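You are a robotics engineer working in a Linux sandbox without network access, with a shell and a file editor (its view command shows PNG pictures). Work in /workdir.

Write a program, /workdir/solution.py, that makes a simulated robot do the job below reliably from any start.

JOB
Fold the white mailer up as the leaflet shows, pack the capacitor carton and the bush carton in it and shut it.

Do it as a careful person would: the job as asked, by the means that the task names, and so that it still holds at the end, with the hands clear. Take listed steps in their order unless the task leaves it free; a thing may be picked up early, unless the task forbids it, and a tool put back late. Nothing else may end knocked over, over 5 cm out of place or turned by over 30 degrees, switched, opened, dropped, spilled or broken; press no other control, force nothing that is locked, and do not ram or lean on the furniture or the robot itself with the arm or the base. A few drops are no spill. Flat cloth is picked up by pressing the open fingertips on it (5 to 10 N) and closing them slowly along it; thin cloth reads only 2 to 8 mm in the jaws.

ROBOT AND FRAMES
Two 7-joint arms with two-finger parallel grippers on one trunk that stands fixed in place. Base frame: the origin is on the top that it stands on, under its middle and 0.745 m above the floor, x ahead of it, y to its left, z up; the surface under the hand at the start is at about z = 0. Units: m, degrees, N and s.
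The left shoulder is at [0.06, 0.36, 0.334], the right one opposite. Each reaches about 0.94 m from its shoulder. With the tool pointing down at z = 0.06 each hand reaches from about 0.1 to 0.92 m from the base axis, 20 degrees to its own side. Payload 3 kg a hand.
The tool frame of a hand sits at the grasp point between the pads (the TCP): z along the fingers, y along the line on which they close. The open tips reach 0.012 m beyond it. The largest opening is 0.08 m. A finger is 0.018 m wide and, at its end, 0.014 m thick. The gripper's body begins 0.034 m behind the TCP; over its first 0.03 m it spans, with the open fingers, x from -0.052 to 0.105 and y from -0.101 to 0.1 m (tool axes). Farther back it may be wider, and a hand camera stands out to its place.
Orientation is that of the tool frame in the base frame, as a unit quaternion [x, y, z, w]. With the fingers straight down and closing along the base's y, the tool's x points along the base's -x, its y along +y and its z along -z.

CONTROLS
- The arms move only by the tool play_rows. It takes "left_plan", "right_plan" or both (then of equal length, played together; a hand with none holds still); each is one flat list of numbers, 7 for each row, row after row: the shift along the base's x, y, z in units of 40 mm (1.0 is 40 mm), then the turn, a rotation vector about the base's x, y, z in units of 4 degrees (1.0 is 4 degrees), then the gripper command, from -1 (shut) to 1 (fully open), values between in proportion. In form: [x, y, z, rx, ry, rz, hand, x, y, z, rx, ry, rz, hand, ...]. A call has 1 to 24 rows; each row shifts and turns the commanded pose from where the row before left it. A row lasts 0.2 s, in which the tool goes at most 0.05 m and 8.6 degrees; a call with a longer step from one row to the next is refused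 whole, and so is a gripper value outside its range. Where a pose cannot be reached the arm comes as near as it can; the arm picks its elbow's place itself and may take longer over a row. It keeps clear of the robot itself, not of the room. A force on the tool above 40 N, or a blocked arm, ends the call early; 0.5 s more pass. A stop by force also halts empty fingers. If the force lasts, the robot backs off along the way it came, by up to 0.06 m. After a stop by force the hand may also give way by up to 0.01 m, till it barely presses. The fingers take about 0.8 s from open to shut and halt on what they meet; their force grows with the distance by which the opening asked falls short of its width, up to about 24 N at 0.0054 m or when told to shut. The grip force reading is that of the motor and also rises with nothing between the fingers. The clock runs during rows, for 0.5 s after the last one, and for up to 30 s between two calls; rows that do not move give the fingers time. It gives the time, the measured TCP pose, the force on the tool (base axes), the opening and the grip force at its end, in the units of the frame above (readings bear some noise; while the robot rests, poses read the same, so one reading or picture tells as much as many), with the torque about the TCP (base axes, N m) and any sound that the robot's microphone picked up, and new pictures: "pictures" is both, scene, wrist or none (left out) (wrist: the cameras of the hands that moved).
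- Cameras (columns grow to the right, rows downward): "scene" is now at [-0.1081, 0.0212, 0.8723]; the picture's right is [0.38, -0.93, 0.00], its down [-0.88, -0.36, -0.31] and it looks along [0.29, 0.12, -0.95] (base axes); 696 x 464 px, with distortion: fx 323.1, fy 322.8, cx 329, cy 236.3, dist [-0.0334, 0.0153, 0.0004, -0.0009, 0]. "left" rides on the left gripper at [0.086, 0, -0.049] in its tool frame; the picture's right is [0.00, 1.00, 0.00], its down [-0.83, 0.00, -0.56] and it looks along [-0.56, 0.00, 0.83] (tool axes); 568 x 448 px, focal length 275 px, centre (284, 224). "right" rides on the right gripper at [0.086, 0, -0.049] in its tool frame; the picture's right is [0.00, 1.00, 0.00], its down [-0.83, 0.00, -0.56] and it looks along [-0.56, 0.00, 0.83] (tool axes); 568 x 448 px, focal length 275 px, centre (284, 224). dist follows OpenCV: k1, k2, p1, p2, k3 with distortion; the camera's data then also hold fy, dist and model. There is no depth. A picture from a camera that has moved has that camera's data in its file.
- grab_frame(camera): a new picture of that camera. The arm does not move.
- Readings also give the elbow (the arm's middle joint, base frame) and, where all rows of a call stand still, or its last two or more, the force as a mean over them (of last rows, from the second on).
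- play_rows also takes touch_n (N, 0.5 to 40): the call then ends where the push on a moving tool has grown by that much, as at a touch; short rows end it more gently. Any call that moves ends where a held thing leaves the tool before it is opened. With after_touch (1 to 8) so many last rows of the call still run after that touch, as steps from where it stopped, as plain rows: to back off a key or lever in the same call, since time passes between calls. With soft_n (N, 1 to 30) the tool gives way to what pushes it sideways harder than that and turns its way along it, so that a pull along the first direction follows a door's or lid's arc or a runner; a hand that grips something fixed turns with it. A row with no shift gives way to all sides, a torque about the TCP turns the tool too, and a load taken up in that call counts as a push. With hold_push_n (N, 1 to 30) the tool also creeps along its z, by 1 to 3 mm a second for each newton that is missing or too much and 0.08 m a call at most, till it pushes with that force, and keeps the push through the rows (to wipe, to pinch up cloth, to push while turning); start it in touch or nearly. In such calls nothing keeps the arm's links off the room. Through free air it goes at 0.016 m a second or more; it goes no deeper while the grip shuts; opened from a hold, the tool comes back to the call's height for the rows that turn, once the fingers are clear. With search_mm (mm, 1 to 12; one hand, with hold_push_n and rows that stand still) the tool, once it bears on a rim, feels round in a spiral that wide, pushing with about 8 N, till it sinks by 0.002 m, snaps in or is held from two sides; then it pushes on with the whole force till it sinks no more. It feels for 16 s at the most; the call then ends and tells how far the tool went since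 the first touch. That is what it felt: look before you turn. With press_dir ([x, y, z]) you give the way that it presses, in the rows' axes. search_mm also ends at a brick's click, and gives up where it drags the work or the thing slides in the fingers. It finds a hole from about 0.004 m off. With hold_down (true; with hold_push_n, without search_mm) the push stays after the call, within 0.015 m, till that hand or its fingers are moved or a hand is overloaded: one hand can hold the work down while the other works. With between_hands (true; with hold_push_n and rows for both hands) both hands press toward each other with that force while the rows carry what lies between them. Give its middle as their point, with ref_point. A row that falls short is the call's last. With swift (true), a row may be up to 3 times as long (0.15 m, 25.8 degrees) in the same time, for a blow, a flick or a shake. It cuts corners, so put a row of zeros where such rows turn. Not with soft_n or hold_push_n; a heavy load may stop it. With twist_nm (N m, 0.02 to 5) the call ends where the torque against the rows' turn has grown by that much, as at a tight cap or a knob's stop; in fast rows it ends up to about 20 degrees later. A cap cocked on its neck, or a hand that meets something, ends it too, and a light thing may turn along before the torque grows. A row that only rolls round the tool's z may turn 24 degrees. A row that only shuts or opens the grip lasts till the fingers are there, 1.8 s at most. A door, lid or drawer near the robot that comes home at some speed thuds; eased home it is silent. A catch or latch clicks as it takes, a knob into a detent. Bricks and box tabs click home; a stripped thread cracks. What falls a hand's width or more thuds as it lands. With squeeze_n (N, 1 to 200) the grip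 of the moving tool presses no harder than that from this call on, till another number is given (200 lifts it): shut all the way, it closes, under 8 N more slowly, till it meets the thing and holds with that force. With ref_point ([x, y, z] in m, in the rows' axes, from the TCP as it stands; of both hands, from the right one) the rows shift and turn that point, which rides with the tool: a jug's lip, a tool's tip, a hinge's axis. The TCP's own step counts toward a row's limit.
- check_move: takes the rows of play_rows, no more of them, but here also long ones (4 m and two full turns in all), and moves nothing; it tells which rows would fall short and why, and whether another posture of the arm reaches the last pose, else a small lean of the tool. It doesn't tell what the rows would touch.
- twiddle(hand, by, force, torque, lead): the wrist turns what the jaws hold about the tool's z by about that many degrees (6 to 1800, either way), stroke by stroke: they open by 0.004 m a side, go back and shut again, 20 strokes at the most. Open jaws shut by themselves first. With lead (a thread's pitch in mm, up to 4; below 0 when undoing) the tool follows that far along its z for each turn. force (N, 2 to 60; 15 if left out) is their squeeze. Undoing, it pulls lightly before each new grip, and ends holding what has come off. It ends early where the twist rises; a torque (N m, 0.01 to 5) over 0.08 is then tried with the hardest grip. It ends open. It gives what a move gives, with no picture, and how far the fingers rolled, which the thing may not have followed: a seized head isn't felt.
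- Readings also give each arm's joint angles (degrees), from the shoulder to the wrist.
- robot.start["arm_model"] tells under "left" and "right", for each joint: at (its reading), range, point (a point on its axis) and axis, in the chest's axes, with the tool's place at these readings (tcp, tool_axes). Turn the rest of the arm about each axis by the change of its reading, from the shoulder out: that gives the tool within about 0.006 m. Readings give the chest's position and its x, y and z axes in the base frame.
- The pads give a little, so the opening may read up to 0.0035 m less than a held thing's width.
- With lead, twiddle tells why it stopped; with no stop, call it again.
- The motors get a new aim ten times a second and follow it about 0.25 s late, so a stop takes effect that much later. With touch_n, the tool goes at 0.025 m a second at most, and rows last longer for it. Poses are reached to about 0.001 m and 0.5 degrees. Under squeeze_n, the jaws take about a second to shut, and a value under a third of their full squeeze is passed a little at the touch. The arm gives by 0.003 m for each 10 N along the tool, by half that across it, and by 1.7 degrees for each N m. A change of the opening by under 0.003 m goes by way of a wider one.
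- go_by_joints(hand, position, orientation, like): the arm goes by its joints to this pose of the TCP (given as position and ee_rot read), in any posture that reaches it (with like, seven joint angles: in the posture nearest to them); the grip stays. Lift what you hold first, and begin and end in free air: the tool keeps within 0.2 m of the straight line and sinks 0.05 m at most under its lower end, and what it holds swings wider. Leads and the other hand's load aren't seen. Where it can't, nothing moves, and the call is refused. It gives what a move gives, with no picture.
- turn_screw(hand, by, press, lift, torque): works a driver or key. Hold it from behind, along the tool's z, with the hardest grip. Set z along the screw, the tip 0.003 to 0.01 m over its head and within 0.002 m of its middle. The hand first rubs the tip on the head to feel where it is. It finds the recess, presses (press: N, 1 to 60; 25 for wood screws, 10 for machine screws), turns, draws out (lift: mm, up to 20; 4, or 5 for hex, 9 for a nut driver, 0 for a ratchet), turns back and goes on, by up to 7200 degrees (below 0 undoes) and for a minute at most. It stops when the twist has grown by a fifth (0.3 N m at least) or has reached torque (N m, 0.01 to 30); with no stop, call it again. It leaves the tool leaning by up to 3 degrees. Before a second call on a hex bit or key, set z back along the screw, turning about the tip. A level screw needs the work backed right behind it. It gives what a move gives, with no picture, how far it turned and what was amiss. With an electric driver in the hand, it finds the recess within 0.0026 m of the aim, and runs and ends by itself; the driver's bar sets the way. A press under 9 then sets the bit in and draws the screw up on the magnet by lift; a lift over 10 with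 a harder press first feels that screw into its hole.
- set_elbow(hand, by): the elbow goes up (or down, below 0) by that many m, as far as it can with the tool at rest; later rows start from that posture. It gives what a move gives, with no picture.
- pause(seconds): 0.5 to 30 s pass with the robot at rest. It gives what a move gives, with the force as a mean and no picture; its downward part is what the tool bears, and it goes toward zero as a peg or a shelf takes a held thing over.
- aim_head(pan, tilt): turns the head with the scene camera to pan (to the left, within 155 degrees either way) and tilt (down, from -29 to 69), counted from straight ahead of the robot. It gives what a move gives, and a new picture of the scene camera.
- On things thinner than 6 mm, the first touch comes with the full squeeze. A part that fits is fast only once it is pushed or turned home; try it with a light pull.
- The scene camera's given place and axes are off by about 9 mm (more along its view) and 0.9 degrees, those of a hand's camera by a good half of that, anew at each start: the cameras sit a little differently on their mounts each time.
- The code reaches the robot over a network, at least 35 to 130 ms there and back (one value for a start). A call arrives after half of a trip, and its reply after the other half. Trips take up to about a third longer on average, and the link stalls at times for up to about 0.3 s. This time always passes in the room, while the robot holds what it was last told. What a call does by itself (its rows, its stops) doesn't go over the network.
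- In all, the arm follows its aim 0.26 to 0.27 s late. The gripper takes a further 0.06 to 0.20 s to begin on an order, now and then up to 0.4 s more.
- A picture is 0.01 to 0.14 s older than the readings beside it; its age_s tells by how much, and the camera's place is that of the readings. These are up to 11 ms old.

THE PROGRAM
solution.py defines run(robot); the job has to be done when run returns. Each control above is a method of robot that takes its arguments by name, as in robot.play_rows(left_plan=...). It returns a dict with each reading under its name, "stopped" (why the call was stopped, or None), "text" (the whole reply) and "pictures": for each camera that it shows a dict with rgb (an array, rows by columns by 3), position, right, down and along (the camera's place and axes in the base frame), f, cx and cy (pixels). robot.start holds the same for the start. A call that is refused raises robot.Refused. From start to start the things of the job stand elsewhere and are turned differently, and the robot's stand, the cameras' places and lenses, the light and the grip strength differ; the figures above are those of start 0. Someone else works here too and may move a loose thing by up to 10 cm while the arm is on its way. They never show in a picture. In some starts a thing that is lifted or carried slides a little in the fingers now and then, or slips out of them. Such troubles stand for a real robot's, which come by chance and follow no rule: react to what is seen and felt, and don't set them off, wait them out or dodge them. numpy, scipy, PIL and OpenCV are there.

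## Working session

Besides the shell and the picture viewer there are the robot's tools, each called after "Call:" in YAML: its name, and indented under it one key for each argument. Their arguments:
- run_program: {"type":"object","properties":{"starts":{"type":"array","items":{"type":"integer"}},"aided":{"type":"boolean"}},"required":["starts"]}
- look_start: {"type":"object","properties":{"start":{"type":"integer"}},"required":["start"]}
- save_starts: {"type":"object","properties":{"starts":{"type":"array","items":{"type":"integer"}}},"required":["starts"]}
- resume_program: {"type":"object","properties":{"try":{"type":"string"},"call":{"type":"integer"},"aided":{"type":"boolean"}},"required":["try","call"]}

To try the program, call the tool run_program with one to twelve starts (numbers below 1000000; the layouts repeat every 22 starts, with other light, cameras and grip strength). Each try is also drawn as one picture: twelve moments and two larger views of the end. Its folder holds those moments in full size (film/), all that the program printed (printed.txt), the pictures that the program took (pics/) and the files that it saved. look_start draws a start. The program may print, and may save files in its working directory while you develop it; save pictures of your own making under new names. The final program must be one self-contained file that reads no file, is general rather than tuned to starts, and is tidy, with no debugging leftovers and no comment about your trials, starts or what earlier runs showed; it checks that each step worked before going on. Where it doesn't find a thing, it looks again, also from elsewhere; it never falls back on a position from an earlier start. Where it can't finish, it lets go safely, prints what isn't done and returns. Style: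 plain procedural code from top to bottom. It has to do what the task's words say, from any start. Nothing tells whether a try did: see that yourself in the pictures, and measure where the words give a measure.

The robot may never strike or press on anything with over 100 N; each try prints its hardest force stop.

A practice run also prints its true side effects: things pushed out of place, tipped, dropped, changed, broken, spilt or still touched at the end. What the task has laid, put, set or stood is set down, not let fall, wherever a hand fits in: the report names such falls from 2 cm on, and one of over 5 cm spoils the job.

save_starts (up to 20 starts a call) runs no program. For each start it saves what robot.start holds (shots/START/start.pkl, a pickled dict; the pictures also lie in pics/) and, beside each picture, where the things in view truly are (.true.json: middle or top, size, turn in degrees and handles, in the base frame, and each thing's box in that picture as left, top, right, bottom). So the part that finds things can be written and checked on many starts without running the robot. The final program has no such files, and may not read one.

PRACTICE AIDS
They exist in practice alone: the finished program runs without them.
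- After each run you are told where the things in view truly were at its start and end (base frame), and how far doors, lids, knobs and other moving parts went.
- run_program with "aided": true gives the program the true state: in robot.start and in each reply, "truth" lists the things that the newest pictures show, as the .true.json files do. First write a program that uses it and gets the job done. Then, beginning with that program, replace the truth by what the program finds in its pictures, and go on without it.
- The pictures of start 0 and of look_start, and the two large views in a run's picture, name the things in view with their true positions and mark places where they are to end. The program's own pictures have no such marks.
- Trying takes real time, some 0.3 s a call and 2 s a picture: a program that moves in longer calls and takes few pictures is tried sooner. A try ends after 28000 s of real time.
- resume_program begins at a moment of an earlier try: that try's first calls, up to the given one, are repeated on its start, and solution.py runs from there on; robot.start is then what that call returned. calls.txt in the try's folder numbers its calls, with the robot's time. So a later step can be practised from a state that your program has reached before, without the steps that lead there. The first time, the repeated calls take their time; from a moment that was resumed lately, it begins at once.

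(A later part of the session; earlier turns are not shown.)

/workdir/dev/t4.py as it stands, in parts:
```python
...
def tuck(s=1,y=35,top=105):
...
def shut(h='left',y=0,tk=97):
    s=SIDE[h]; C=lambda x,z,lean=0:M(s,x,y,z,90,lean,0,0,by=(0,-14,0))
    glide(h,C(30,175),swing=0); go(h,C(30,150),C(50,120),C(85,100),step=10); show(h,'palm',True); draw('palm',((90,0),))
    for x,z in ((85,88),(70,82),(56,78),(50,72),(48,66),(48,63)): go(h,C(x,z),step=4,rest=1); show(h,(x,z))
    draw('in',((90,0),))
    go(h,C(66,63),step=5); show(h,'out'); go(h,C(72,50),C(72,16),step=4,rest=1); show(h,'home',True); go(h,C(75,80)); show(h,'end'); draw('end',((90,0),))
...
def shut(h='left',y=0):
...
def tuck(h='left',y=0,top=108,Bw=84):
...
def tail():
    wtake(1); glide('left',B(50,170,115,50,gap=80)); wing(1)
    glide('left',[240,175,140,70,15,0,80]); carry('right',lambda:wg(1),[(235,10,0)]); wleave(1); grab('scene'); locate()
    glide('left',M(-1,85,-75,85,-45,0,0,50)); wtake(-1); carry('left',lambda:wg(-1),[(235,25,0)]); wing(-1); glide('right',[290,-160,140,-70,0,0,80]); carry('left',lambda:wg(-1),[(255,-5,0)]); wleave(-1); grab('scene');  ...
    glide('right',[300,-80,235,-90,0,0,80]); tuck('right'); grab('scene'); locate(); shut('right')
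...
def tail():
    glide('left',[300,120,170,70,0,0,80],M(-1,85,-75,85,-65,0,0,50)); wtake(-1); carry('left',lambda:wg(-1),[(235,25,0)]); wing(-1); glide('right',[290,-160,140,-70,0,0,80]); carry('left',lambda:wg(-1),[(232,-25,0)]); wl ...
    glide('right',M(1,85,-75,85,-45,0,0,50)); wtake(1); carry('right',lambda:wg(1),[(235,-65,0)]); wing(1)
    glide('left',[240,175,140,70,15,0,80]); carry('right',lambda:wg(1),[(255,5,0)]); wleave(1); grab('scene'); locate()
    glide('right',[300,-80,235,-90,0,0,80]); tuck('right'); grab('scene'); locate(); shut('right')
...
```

View /workdir/runs/103_start0/film.png

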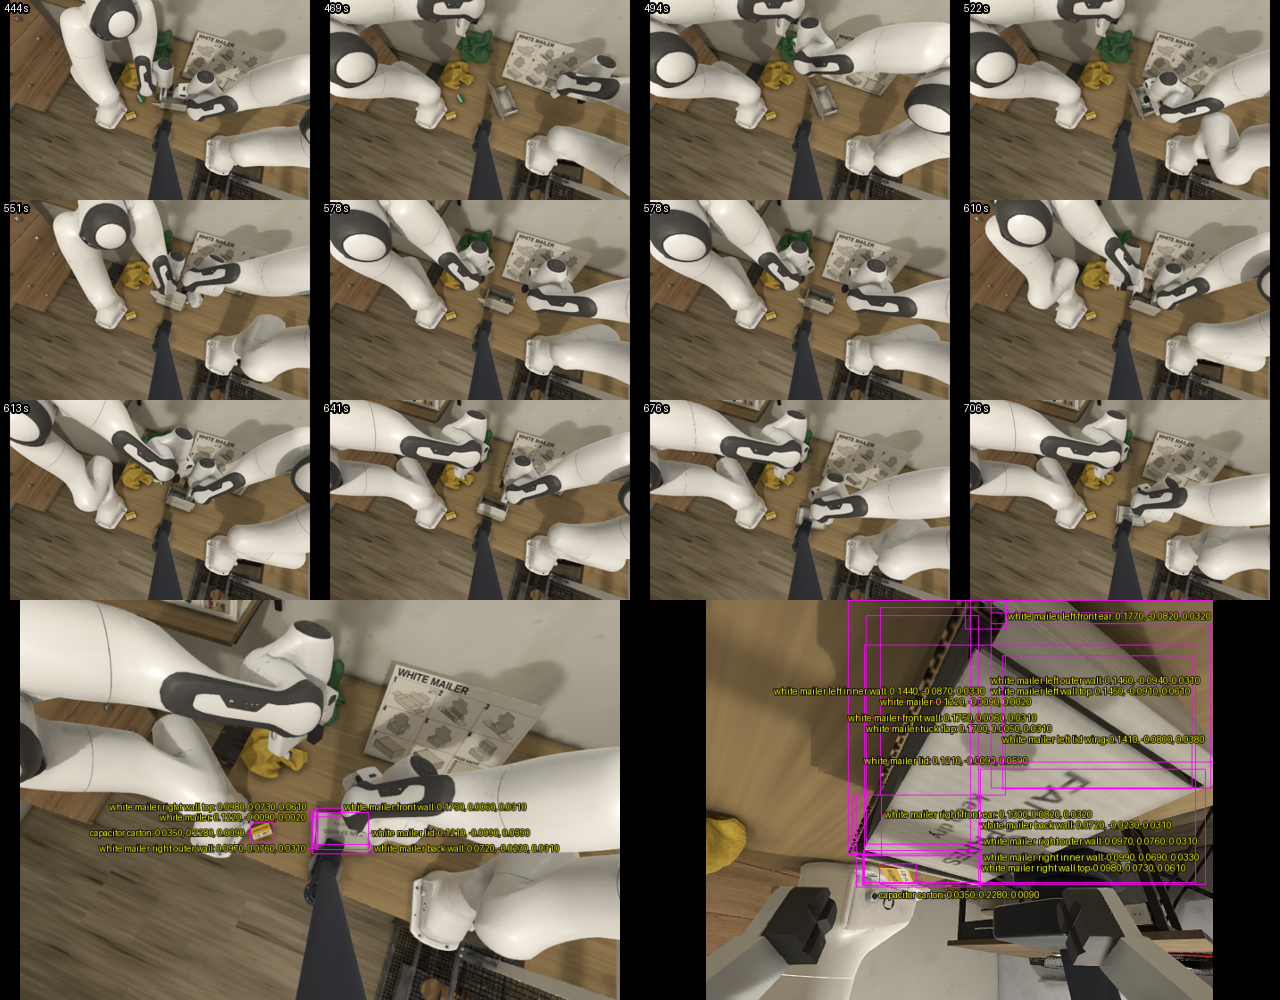

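```bash
cd /workdir
for n in 079 080 086 087 088; do echo == $n; grep -v MOVED runs/${n}_start0/printed.txt | cut -c1-170 | grep -v "^behind\|^took" | head -16; done
```

```text
== 079
   hop refused it found no way there; nothing moved
rolled r [ 53.4 -77.4  58.5] e [ 0.5  1.  -0.6] F [0.1 0.2 0.8] w3 F=77 B=71 |+ fe=72 be=62 |- o=2 t=4 i=3 @[252. -80.  35.] 0 tilt 15 J [ -32   24   39  158 -106   -8   
by l [ 25.8 166.3  85.5] e [ 0.8 -1.3  0.4] F [-0.7 -0.6  0.2] w80 F=77 B=71 |+ fe=72 be=62 |- o=2 t=3 i=3 @[252. -81.  34.] 0 tilt 15 J [  59   -2   -3  168   33    8 -1
35 l [ 23.4 139.6 136. ] e [-1.6  1.2  0.2] F [0.3 0.6 0.3] w80 F=77 B=71 |+ fe=72 be=62 |- o=2 t=3 i=3 @[251. -80.  34.] 0 tilt 15
60 l [ 23.7 109.8  93.7] e [-1.3  0.3 -0.3] F [0.  0.8 0.6] w80 F=89 |+ fe=72 be=62 o=1 w=-1 |- o=1 t=1 i=1 @[250. -75.   2.] 0 tilt 0 J [  51    2    5  158    0   20 -1
86 l [ 23.2  79.1 110.7] e [-1.8  0.5  0.5] F [-0.1  0.3  0.9] w36 F=89 B=71 |+ fe=72 be=62 o=1 w=-1 |- o=1 t=1 i=1 @[250. -75.   2.] 0 tilt 0 J [  52    2    7  154    0
rest l [ 23.3 176.9 101.3] e [-1.7 -0.  -0.9] F [-1.  -0.3 -1. ] w36 F=89 B=71 |+ fe=72 be=62 o=1 |- o=1 t=1 i=1 @[250. -75.   2.] 0 tilt 0
90 l [-11.6 121.4 111.9] e [-3.4  1.4 -1.1] F [ 0.9  0.3 -0.1] w36 F=89 B=71 |+ fe=72 be=62 o=1 w=-1 |- t=1 i=1 @[250. -75.   2.] 0 tilt 0
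a l [-13.   92.5  91.8] e [-1.   0.5 -0.2] F [-0.2  0.4  0.7] w36 F=89 B=71 |+ fe=72 be=62 o=1 w=-1 |- t=1 @[250. -75.   2.] 0 tilt 0
b l [-13.   75.4  59.7] e [-1.   1.4 -0.3] F [-0.3  0.1  0.5] w36 F=89 B=71 |+ fe=72 be=62 o=1 w=-1 |- t=1 @[250. -75.   2.] 0 tilt 0 J [  42   11   19  155  -13   15 -10
c l [-13.9  73.8  41.2] e [-1.9  0.8  1.2] F [ 0.3 -0.1 -0.5] w36 F=89 B=71 |+ fe=72 be=60 o=1 w=-1 |- t=1 @[250. -75.   2.] 0 tilt 0
d l [-12.7  74.8  20.3] e [-0.7  1.8  0.3] F [0.6 0.7 0. ] w36 F=89 B=71 |+ fe=72 be=55 o=1 w=-1 |- t=1 @[250. -75.   2.] 0 tilt 0
pinch l [-13.1  86.   21. ] e [-1.1  1.5  1. ] F [ 0.1 -0.1 -0.1] w0 F=89 B=71 |+ fe=72 be=55 o=1 w=-1 |- t=1 @[250. -75.   2.] 0 tilt 0
end l [-15.1  87.2 119.8] e [-3.1  2.7 -0.2] F [ 0.1  0.  -0.2] w30 F=89 B=71 |+ fe=72 be=47 o=1 w=-1 |- t=1 i=1 @[250. -75.   2.] 0 tilt 0
== 080
be l [-23.7  54.4  30.4] e [ 0.1 -0.   0.4] F [0.4 1.7 1.5] w24 F=87 B=79 lid=1 |+ fe=1 be=122 |- @[248. -78.   2.] 1 tilt 0 J [  2  34  44 150 -61   6 -85]
rest l [-0.7 90.9 81. ] e [-0.7  0.9  1. ] F [-0.1  0.6 -0.2] w80 F=87 B=76 lid=1 |+ fe=1 be=62 |- @[248. -78.   2.] 0 tilt 0
fe l [ 22.4 115.4  27.3] e [0.4 0.4 0.3] F [-0.4  0.8  1.5] w79 F=87 |+ fe=140 be=61 |- @[248. -78.   2.] 0 tilt 0 J [  52   16    3  157   -5    7 -120]
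rest l [ 18.6 175.3  80.8] e [ 0.6 -1.7  0.8] F [ 0.1 -0.3  1.5] w80 F=87 |+ fe=71 be=61 |- @[248. -78.   2.] 0 tilt 0
rolled r [ 58.4 -85.2  74.9] e [ 1.3 -1.   0.2] F [-0.1  0.1  0.3] w3 F=64 B=72 |+ fe=71 be=61 |- fe=1 o=2 t=2 i=2 @[250. -85.  55.] 1 tilt 20 J [-67  28  80 169 -27  14 
by l [ 26.4 163.6 102.5] e [ 1.4 -1.9  0.4] F [-0.2  0.3  0.1] w80 F=64 B=72 |+ fe=71 be=61 |- fe=1 o=2 t=2 i=2 @[251. -85.  55.] 1 tilt 20 J [  59   -6   -4  169   23   
35 l [ 24.4 136.4 152.9] e [-0.6  0.1  0.1] F [-0.3  0.8  0.8] w80 F=65 B=72 |+ fe=71 be=61 o=14 t=8 i=8 |- fe=1 o=2 t=2 i=2 @[250. -85.  56.] 0 tilt 20
60 l [ 24.8 108.8  94.5] e [-0.2 -0.7  0.5] F [-0.1  3.1  2.6] w80 F=86 |+ fe=82 be=65 o=46 t=14 i=13 |- o=1 t=1 i=1 @[246. -79.   2.] 1 tilt 0 J [  53    2    4  158   -
86 l [ 24.8  77.8 110.3] e [-0.2 -0.8  0.1] F [0.5 0.6 0.1] w36 F=86 |+ fe=88 be=83 o=78 t=11 i=7 |- o=1 t=1 i=1 @[246. -79.   2.] 1 tilt 0 J [  54    2    6  153   -1   
rest l [ 24.4 175.8 101. ] e [-0.6 -1.1 -1.2] F [-0.2 -0.2  0.2] w36 F=86 B=65 |+ fe=79 be=61 o=35 t=4 i=1 |- o=1 t=1 i=1 @[247. -78.   2.] 0 tilt 0
90 l [ -9.8 120.3 112.2] e [-1.5  0.3 -0.8] F [ 0.9  0.4 -0.4] w36 F=86 |+ fe=88 be=86 o=83 t=10 i=5 |- o=1 t=1 i=1 @[246. -79.   2.] 1 tilt 0
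a l [-11.7  91.5  92.3] e [ 0.3 -0.5  0.3] F [ 1.9 -0.1  3.1] w36 F=86 |+ fe=90 be=91 o=90 t=29 i=14 |- o=1 t=1 i=1 @[247. -79.   2.] 0 tilt 0
b l [-11.6  73.6  61.3] e [ 0.4 -0.4  1.3] F [0.4 1.3 4.1] w36 F=86 B=64 |+ fe=90 be=96 o=90 t=64 i=34 |- o=1 t=1 @[247. -79.   2.] 0 tilt 0 J [  67   10   -3  155    2  
c l [-12.9  72.1  41.4] e [-0.9 -0.9  1.4] F [-0.2 -0.4  2.6] w36 F=86 B=64 |+ fe=89 be=88 o=87 t=62 i=71 |- o=1 t=1 @[247. -79.   2.] 0 tilt 0
d l [-11.2  72.4  21.7] e [ 0.8 -0.6  1.7] F [-0.3 -1.8  2.8] w36 F=86 B=64 |+ fe=89 be=88 o=88 t=55 i=94 |- o=1 t=1 @[247. -78.   2.] 0 tilt 0
pinch l [-10.2  81.4  22.3] e [ 1.8 -3.1  2.3] F [ 2.4 -7.5  0.6] w19 F=86 B=65 |+ fe=89 be=89 o=90 t=50 i=115 |- o=1 t=1 @[247. -75.   2.] -1 tilt 0
== 086
raised l [51.5 62.9 42.9] e [-0.7 -1.1  1. ] F [-0.5 -0.2 -0.9] w2 F=85 |+ fe=89 be=89 o=90 t=78 i=101 |- fe=71 be=62 o=1 t=1 i=1 w=-1 @[223.   9.  16.] 12 tilt 3 J [ 12 
by r [  26. -180.    8.] e [0.2 1.5 4.1] F [-1.7 -1.9 12.1] w80 F=87 B=82 |+ fe=89 be=89 o=90 t=78 i=101 |- fe=67 be=62 o=6 t=1 i=1 @[221.  13.  11.] 12 tilt 6 J [  36   
on r [  26.6 -169.4    8.2] e [0.8 0.1 4.3] F [-2.2 -4.3 12. ] w80 F=87 B=82 |+ fe=89 be=89 o=90 t=78 i=101 |- fe=89 be=62 o=6 t=1 i=1 @[222.  14.  11.] 12 tilt 6
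20 r [  19.4 -161.5   45.5] e [ 0.  -0.2  0.9] F [0.6 1.5 0.6] w80 F=87 |+ fe=89 be=89 o=90 t=78 i=101 |- fe=71 be=62 o=5 t=1 i=1 w=-1 @[222.  13.  12.] 12 tilt 6
45 r [  12.3 -131.2   87.4] e [-0.3  1.2  0.2] F [-0.5  0.6 -0.1] w80 F=87 |+ fe=89 be=89 o=90 t=78 i=101 |- fe=71 be=62 o=5 t=1 i=1 w=-1 @[222.  13.  12.] 12 tilt 6
86 r [  7.  -77.7 111.7] e [-0.5  0.4  0.5] F [-0.  -0.1 -1.1] w36 F=87 B=82 lid=-1 |+ fe=89 be=89 o=90 t=78 i=101 |- fe=71 be=62 o=5 w=-1 @[222.  13.  12.] 12 tilt 6 J [
rest r [  13.  -174.1  112.8] e [-1.3  0.1  1.2] F [-0.2 -0.8  0. ] w36 F=87 B=82 |+ fe=89 be=89 o=90 t=78 i=101 |- fe=71 be=62 o=5 t=1 i=1 w=-1 @[222.  13.  12.] 12 tilt
90 r [   1.8 -119.7  114.5] e [ 1.  -1.3  1.2] F [-0.8  0.6  0.1] w33 F=87 B=82 |+ fe=89 be=89 o=90 t=78 i=101 |- fe=71 be=62 o=1 t=1 w=-1 @[224.   9.   2.] 12 tilt 0 J [
a r [ -1.3 -93.1  94.9] e [0.7 0.9 0.9] F [-0.1 -0.6 -0.2] w36 F=87 lid=-1 |+ fe=89 be=89 o=90 t=78 i=101 |- fe=71 be=62 o=1 t=1 w=-1 @[224.   9.   2.] 12 tilt 0 J [   6 
b r [ -1.7 -73.   60.3] e [0.3 1.  0.3] F [0.7 0.3 0.7] w36 F=87 B=82 |+ fe=89 be=89 o=90 t=78 i=101 |- fe=71 be=62 o=1 t=1 w=-1 @[224.   9.   2.] 12 tilt 0 J [   0    9 
d r [ -2.9 -73.9  24.2] e [-0.9 -0.9  0.2] F [ 0.3 -0.2 -0.5] w36 F=87 B=82 |+ fe=89 be=89 o=90 t=78 i=101 |- fe=70 be=62 o=1 t=1 w=-1 @[224.   9.   2.] 12 tilt 0 J [ 17 
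near r [ -2.8 -83.2  22.5] e [-0.8 -0.2  0.5] F [0.2 0.1 0. ] w16 F=87 B=82 |+ fe=89 be=89 o=90 t=78 i=101 |- fe=71 be=62 o=1 t=1 w=-1 @[224.   9.   2.] 12 tilt 0
down r [ -3.  -82.9  16. ] e [-1.   0.1  0. ] F [-1.1  0.2 -0.9] w16 F=87 B=82 |+ fe=89 be=89 o=90 t=78 i=101 |- fe=70 be=62 o=1 t=1 i=1 @[224.   9.   2.] 12 tilt 0
11 r [ -1.8 -85.4  16.2] e [0.2 0.1 0.2] F [-0.8 -0.1  0.2] w11 F=87 B=82 |+ fe=89 be=89 o=90 t=78 i=101 |- fe=70 be=62 o=1 t=1 i=1 @[225.   9.   2.] 12 tilt 0
pinch r [ -2.1 -85.5  16.2] e [-0.1 -0.5  0.2] F [-1.4 -0.5  0.4] w0 F=87 B=82 |+ fe=89 be=89 o=90 t=78 i=101 |- fe=78 be=62 o=1 t=1 i=1 @[225.   9.   2.] 13 tilt 0
end r [ -0.8 -86.2  79.6] e [ 1.2 -1.2 -0.4] F [-0.7 -0.1  0.6] w36 F=87 lid=-1 |+ fe=89 be=89 o=90 t=78 i=101 |- fe=68 be=62 o=1 t=1 w=-1 @[224.   9.   2.] 12 tilt 0
== 087
raised l [52.4 63.5 42.6] e [ 0.1 -0.5  0.7] F [-0.5 -0.2 -0.9] w2 F=85 B=82 |- fe=71 be=62 o=1 t=1 i=1 w=-1 @[224.  10.  16.] 12 tilt 3 J [ 12  12  31 165 -26   2 -10]
   !! ['right hand out of reach, approached as far as the arm can: row 4 (row 4: joint 4 at its end (1 is at the shoulder); short by 0.015 m and 0.0 degrees)']
ABORT at [ 296.8 -211.2   56.5   12.4    0.4   -2.9    0. ] r [  25.2 -231.5   56.5] e [-1.2  1.6 54.4] F [ 0.3 -0.2 -0.3] w0 F=82 B=82 |- fe=71 be=62 o=1 t=1 i=1 @[224. 
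== 088
deep l [52.8 64.7 15. ] e [-0.3  0.7  0.5] F [ 0.1 -0.3  0.1] w20 F=87 B=82 |- fe=71 be=62 o=1 @[225.  10.   2.] 12 tilt 0
20 l [52.6 49.5 69.1] e [-0.6 -0.4  1.2] F [0.2 1.  1.4] w2 F=87 B=82 |- fe=70 be=62 o=15 @[226.   3.  35.] 12 tilt 19 J [ 25  10  30 150 -15  42  -9]
45 l [ 53.2   8.9 122.7] e [ 0.  -0.1  2.3] F [-0.2 -0.1  5.2] w3 F=86 B=82 |- fe=72 be=63 o=23 t=10 @[231. -23.  71.] 11 tilt 38 J [ 32  23  30 124 -18  81  -3]
70 l [ 52.3 -48.9 152.9] e [-0.9  1.4  2.2] F [ 0.4 -0.2  1.4] w2 F=85 B=81 |- fe=80 be=76 o=43 t=9 @[239. -61.  86.] 12 tilt 55 J [ 45  47  25  88 -20 120   2]
down l [54.7 61.7 20.3] e [ 1.5 -2.3  5.8] F [-1.4 -5.6 18.1] w3 F=87 B=81 |- fe=70 be=62 o=17 @[229.   2.  16.] 13 tilt 9 J [ 25  16  19 161 -30   6  -5]
90 r [   0.3 -118.4  113.3] e [-0.6 -0.   0. ] F [-0.3 -0.4  0.2] w33 F=87 B=82 |- fe=70 be=62 o=12 t=4 i=-1 w=-1 @[228.   5.  10.] 13 tilt 5 J [  42  -12   14  171    6 
a r [ -2.2 -93.9  94.2] e [-0.2  0.1  0.2] F [-0.6 -1.3  0.1] w36 F=87 |- fe=70 be=62 o=12 t=4 i=-1 w=-1 @[228.   5.   9.] 13 tilt 5 J [  42   -6   16  168    5   17 -139
b r [ -1.7 -74.2  60.1] e [ 0.3 -0.2  0.1] F [-0.2 -0.5  0.2] w36 F=87 B=82 |- fe=70 be=62 o=12 t=4 w=-1 @[227.   6.   8.] 13 tilt 4 J [  42    5   15  165   -7   10 -128
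d r [ -0.9 -73.   24.1] e [ 1.1 -0.   0.1] F [-0.4  0.6  0.5] w36 F=87 B=82 |- fe=70 be=62 o=12 t=4 i=-1 w=-1 @[227.   6.   7.] 13 tilt 4 J [  49   14    5  162  -19    4
near r [ -0.7 -82.8  22.8] e [1.3 0.2 0.8] F [ 0.1  0.2 -0.3] w16 F=87 B=82 |- fe=70 be=62 o=12 t=4 i=-1 w=-1 @[227.   6.   7.] 13 tilt 4
down r [ -1.8 -83.3  17.2] e [ 0.2 -0.3  1.2] F [1.2 0.2 0.2] w16 F=87 B=82 |- fe=70 be=60 o=12 t=4 i=-1 w=-1 @[227.   6.   7.] 12 tilt 3
11 r [ -2.5 -85.5  17.2] e [-0.5 -0.   1.2] F [ 0.2 -0.  -0. ] w11 F=87 B=82 |- fe=70 be=59 o=12 t=4 i=-1 w=-1 @[227.   7.   6.] 12 tilt 3
pinch r [ -2.5 -85.5  17.2] e [-0.5 -0.5  1.2] F [-0.2  0.1 -0.3] w0 F=87 B=82 |- fe=70 be=59 o=12 t=4 i=-1 w=-1 @[227.   7.   6.] 12 tilt 3
end r [ -4.7 -84.3  80.8] e [-2.7  0.7  0.8] F [-0.5  0.  -0.4] w36 F=87 B=82 |- fe=70 be=54 o=12 t=4 w=-1 @[227.   7.   5.] 12 tilt 2
```

```bash
cd /workdir; cat dev/mont.py dev/vis.py dev/layouts.py | cut -c1-220; ls shots/0 shots/0/pics; python3 - <<'E'
import cv2,numpy as np,glob
ims=[cv2.imread(glob.glob(f'shots/{i}/pics/*scene.png')[0]) for i in (1,3,7,11,16,19)]
cv2.imwrite('/tmp/m.png',np.vstack([np.hstack(ims[i:i+2]) for i in (0,2,4)]))
E
```

```text
import sys, glob
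from PIL import Image, ImageDraw
out=sys.argv[1]; cols=int(sys.argv[2]); sc=float(sys.argv[3]); fs=sys.argv[4:]
ims=[Image.open(f).convert('RGB') for f in fs]
ims=[im.resize((int(im.width*sc),int(im.height*sc)),Image.LANCZOS) for im in ims]
w=max(i.width for i in ims); h=max(i.height for i in ims)
W=Image.new('RGB',(w*cols,h*((len(ims)+cols-1)//cols)))
for j,(im,f) in enumerate(zip(ims,fs)):
    ImageDraw.Draw(im).text((3,3),f.split('/')[-1],fill=(255,0,0))
    W.paste(im,((j%cols)*w,(j//cols)*h))
W.save(out)
import numpy as np, json, cv2
from PIL import Image
from scipy.spatial.transform import Rotation as Rot
def load(f):
    c=json.load(open(f.replace('.png','.json'))); c={k:(np.array(v) if isinstance(v,list) else v) for k,v in c.items()}
    c['rgb']=np.array(Image.open(f).convert('RGB')); return c
def project(c,P):
    d=P-c['position']; z=d@c['along']; x=d@c['right']/z; y=d@c['down']/z
    if 'dist' in c:
        k1,k2,p1,p2,k3=c['dist']; r=x*x+y*y; s=1+k1*r+k2*r*r+k3*r**3
        x,y=x*s+2*p1*x*y+p2*(r+2*x*x), y*s+p1*(r+2*y*y)+2*p2*x*y
    return np.stack([np.where(z>0,c['cx']+c['f']*x,-99), c['cy']+c.get('fy',c['f'])*y],-1)
def rect(c,o,ex,ey,xr,yr,res,grid=0.01,off=0.5):
    xs=np.arange(xr[0],xr[1],res); ys=np.arange(yr[1],yr[0],-res)
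    P=np.asarray(o)+xs[None,:,None]*np.asarray(ex)+ys[:,None,None]*np.asarray(ey)
    uv=(project(c,P)-off).astype(np.float32)
    im=cv2.remap(c['rgb'],uv[...,0],uv[...,1],cv2.INTER_CUBIC)
    if grid:
        ov=im.copy()
        for k in range(int(np.ceil(xr[0]/grid)),int(xr[1]/grid)+1):
            X=int(round((k*grid-xr[0])/res)); cv2.line(ov,(X,0),(X,len(ys)),(0,90,255),1)
            if k%2==0: cv2.putText(im,f'{k*grid*1000:.0f}',(X+1,12),0,0.4,(255,0,0)); cv2.putText(ov,f'{k*grid*1000:.0f}',(X+1,12),0,0.4,(255,0,0))
        for k in range(int(np.ceil(yr[0]/grid)),int(yr[1]/grid)+1):
            Y=int(round((yr[1]-k*grid)/res)); cv2.line(ov,(0,Y),(len(xs),Y),(0,90,255),1)
            if k%2==0: cv2.putText(im,f'{k*grid*1000:.0f}',(1,Y-1),0,0.4,(255,0,0)); cv2.putText(ov,f'{k*grid*1000:.0f}',(1,Y-1),0,0.4,(255,0,0))
        im=cv2.addWeighted(im,0.72,ov,0.28,0)
    return im
import json,glob,numpy as np,cv2
def things(s):
    T={}
    for f in sorted(glob.glob(f'/workdir/shots/{s}/pics/*.true.json')):
        d=json.load(open(f))
        for t in (d if isinstance(d,list) else d['things']): T[t['name']]=t
    return T
half=[(0,-111),(85,-111),(85,-109),(108,-107.5),(132.5,-93),(132.5,-55.5),(88,-55),(147.5,-53.6),(154,-49.5),(209.5,-47),(209.5,47),(154,49.5),(147.5,53.6),(88,55),(132.5,55.5),(132.5,93),(108,107.5),(85,109),(77,113.5),
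OUT=np.array(half+[(-a,b) for a,b in half[::-1]])/1000
def R2(a): a=np.radians(a); return np.array([[np.cos(a),-np.sin(a)],[np.sin(a),np.cos(a)]])
if __name__=='__main__':
    tiles=[]
    for s in range(22):
        T=things(s); im=np.full((250,330,3),255,np.uint8); k=220
        px=lambda P:np.round(np.stack([130-np.array(P)[...,1]*k,170-np.array(P)[...,0]*k],-1)).astype(np.int32)
        for n,t in T.items():
            if 'moves' in t or t.get('centre') is None: continue
            c=np.array(t['centre'][:2])
            if n=='white mailer': cv2.polylines(im,[px(c+OUT@R2(t['yaw']).T)],True,(0,0,0))
            elif t.get('size') and t.get('yaw') is not None:
                a,b=np.array(t['size'][:2])/2; cv2.polylines(im,[px(c+np.array([[a,b],[a,-b],[-a,-b],[-a,b]])@R2(t['yaw']).T)],True,(255,0,0) if 'leaf' in n else (0,0,255))
            else: cv2.circle(im,tuple(px(c).tolist()),int(0.11*k),(0,160,0))
        for c,r in (((0,0),.055),((.06,.36),.085),((.06,-.36),.085)): cv2.circle(im,tuple(px(c).tolist()),int(r*k),(120,120,120),2)
        cv2.putText(im,str(s),(3,15),0,0.5,(0,0,0)); cv2.rectangle(im,(0,0),(329,249),(0,0,0)); tiles.append(im)
        L=T.get('mailer leaflet')
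        print(s,T['white mailer']['centre'][:2],T['white mailer']['yaw'],L and (L['centre'],L.get('size'),L.get('yaw')))
    tiles+= [tiles[0]*0]*2
    cv2.imwrite('/tmp/lay.png',np.vstack([np.hstack(tiles[i:i+6]) for i in range(0,24,6)]))
shots/0:
pics
start.pkl

shots/0/pics:
000_left.json
000_left.png
000_left.true.json
000_right.json
000_right.png
000_right.true.json
000_scene.json
000_scene.png
000_scene.true.json
```

View /tmp/m.png

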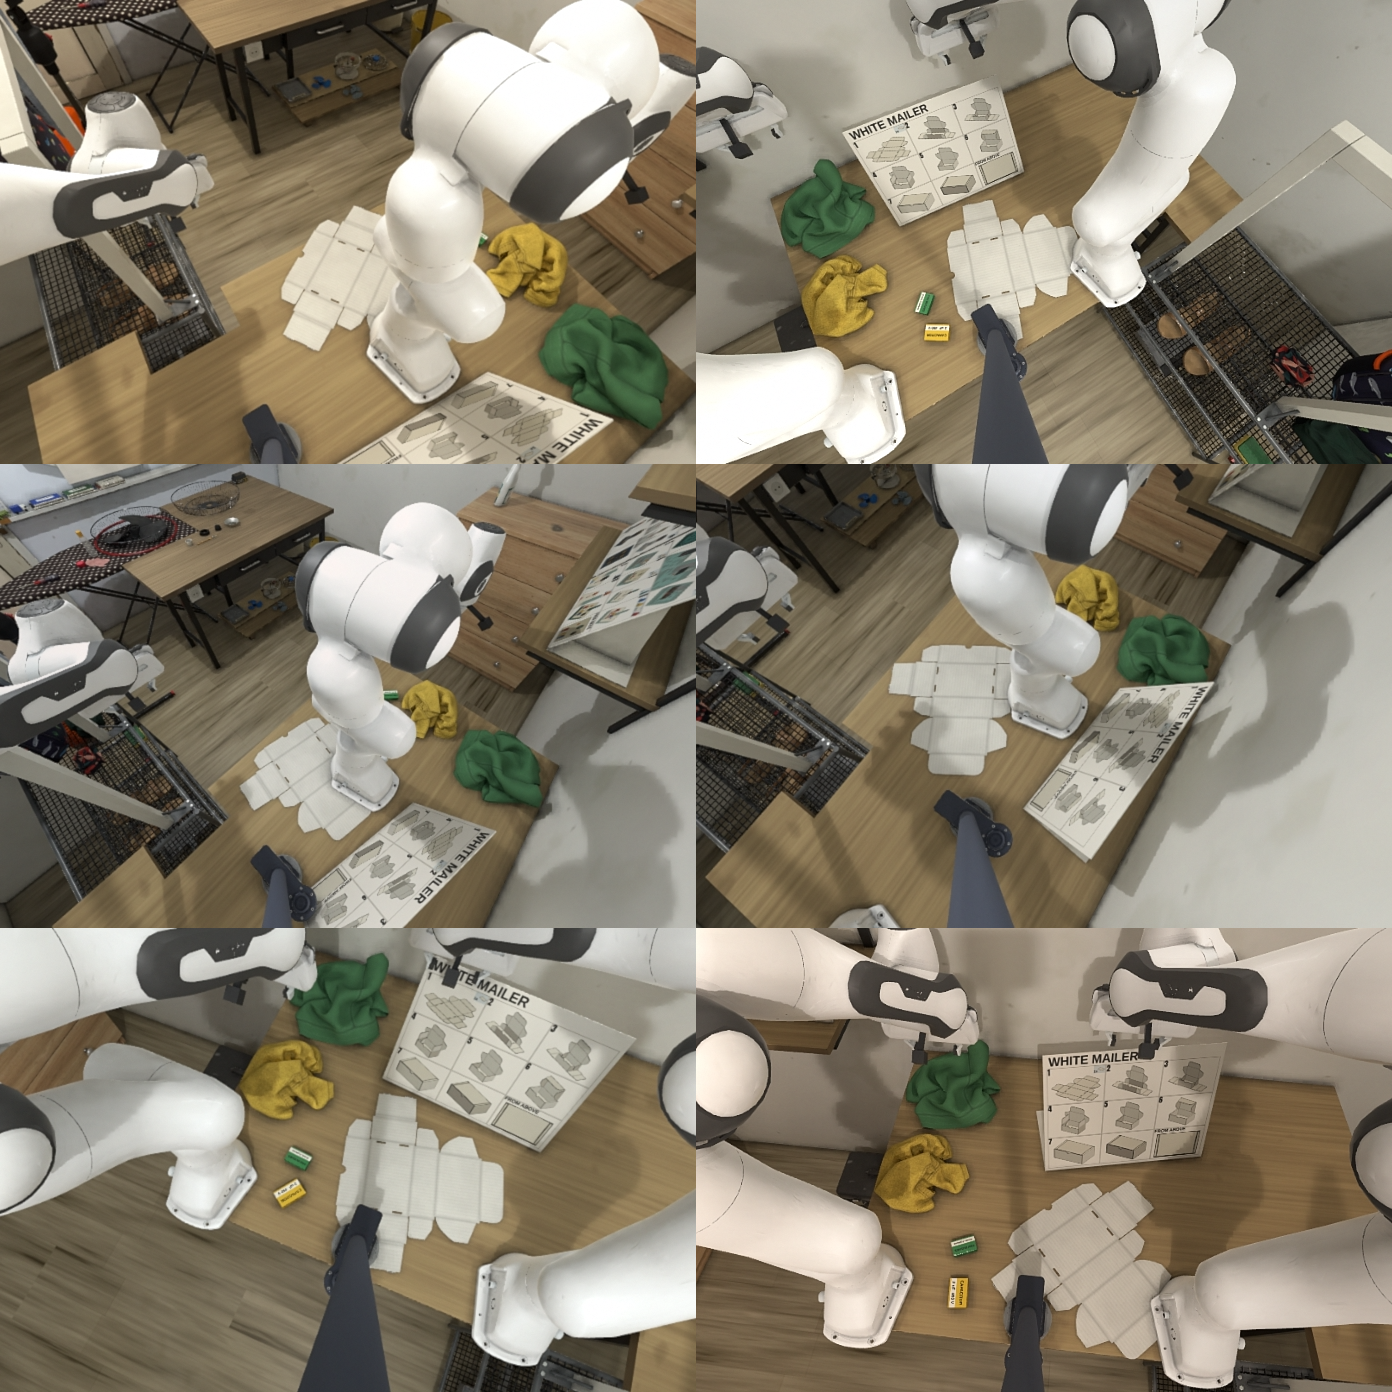

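```bash
cd /workdir; ls -la --time-style=full-iso solution.py runs/103_start0 | cut -c30-130; cut -c1-190 runs/078_start0/printed.txt | sed -n 14,36p; ls runs/077*/pics | grep png | tr '\n' ' '
```

```text
0 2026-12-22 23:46:55.895926769 +0000 solution.py



 4096 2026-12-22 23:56:31.155261828 +0000 .
 4096 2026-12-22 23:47:11.575238226 +0000 ..
 8180 1970-01-01 00:00:00.000000000 +0000 calls.txt
 4096 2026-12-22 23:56:31.139261827 +0000 film
46705 1970-01-01 00:00:00.000000000 +0000 film.png
 4096 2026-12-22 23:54:08.791828670 +0000 pics
 6344 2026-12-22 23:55:56.019890635 +0000 printed.txt
50540 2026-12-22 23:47:11.583590739 +0000 solution.py
44441 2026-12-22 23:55:56.019890635 +0000 texts.txt
be l [-24.   54.4  30.4] e [-0.2 -0.1  0.3] F [0.8 0.4 0.9] w24 F=88 B=79 |+ fe=1 be=124 w=-2 |- @[250. -76.   2.] 0 tilt 0 J [  1  34  44 150 -60   6 -86]
rest l [-0.2 91.7 81.2] e [-0.2  1.7  1.2] F [-0.1  0.2  0.6] w80 F=88 B=75 |+ fe=1 be=62 w=-2 |- @[250. -75.   2.] 0 tilt 0
fe l [ 22.3 115.5  27.5] e [0.3 0.5 0.5] F [-0.5  0.2 -0.1] w80 F=88 |+ fe=142 be=62 w=-1 |- @[250. -75.   2.] 0 tilt 0 J [  52   15    3  157   -6    7 -119]
rest l [ 19.  176.4  80.4] e [ 1.  -0.6  0.4] F [-0.7 -0.2 -0.7] w80 F=88 |+ fe=72 be=62 w=-1 |- @[250. -75.   2.] 0 tilt 0
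rolled r [ 53.2 -78.9  59.9] e [ 0.3 -0.5  0.8] F [-0.1 -0.6  1. ] w3 F=80 B=72 |+ fe=72 |- o=2 t=4 i=4 @[251. -80.  44.] 0 tilt 16 J [  11    4   33  164   95   14 -140]
by l [ 25.8 167.2  84.3] e [ 0.8 -0.4 -0.8] F [0.  0.3 0.4] w80 F=80 B=72 |+ fe=72 be=62 |- o=2 t=5 i=4 @[251. -80.  44.] 0 tilt 16 J [  64   -1   -8  168   33    8 -157]
35 l [ 25.  138.3 136.2] e [ 0.  -0.   0.4] F [-0.3  1.8  0.3] w80 F=80 B=72 |+ fe=72 be=62 o=15 t=8 i=8 |- o=2 t=4 i=4 @[251. -80.  45.] 0 tilt 16
   !! ['stopped in row 12 (left hand): the arm was blocked (arm near the other arm); the commanded pose is now the measured one']
ABORT at [ 303.6 -144.3   31.2  -89.9    1.3   -9.9    2.7] r [ 53.6 -70.3  31.2] e [ 0.7 -2.3  5.7] F [ 0.1 -1.7  0.7] w3 F=86 |+ fe=82 be=65 o=44 t=9 i=8 w=-1 |- o=1 t=1 i=1 @[250. -77.   
ABORT at [275.7  43.6 104.1   0.1   0.2   1.7  80. ] l [ 25.7 117.6 104.1] e [ 0.7  8.1 10.1] F [ 0.2  1.8 -0.7] w80 F=86 |+ fe=82 be=65 o=44 t=9 i=8 w=-1 |- o=1 t=1 i=1 @[250. -77.   6.] 0 
000_left.png 000_right.png 000_scene.png 002_scene.png 003_scene.png 004_scene.png 005_scene.png 
```

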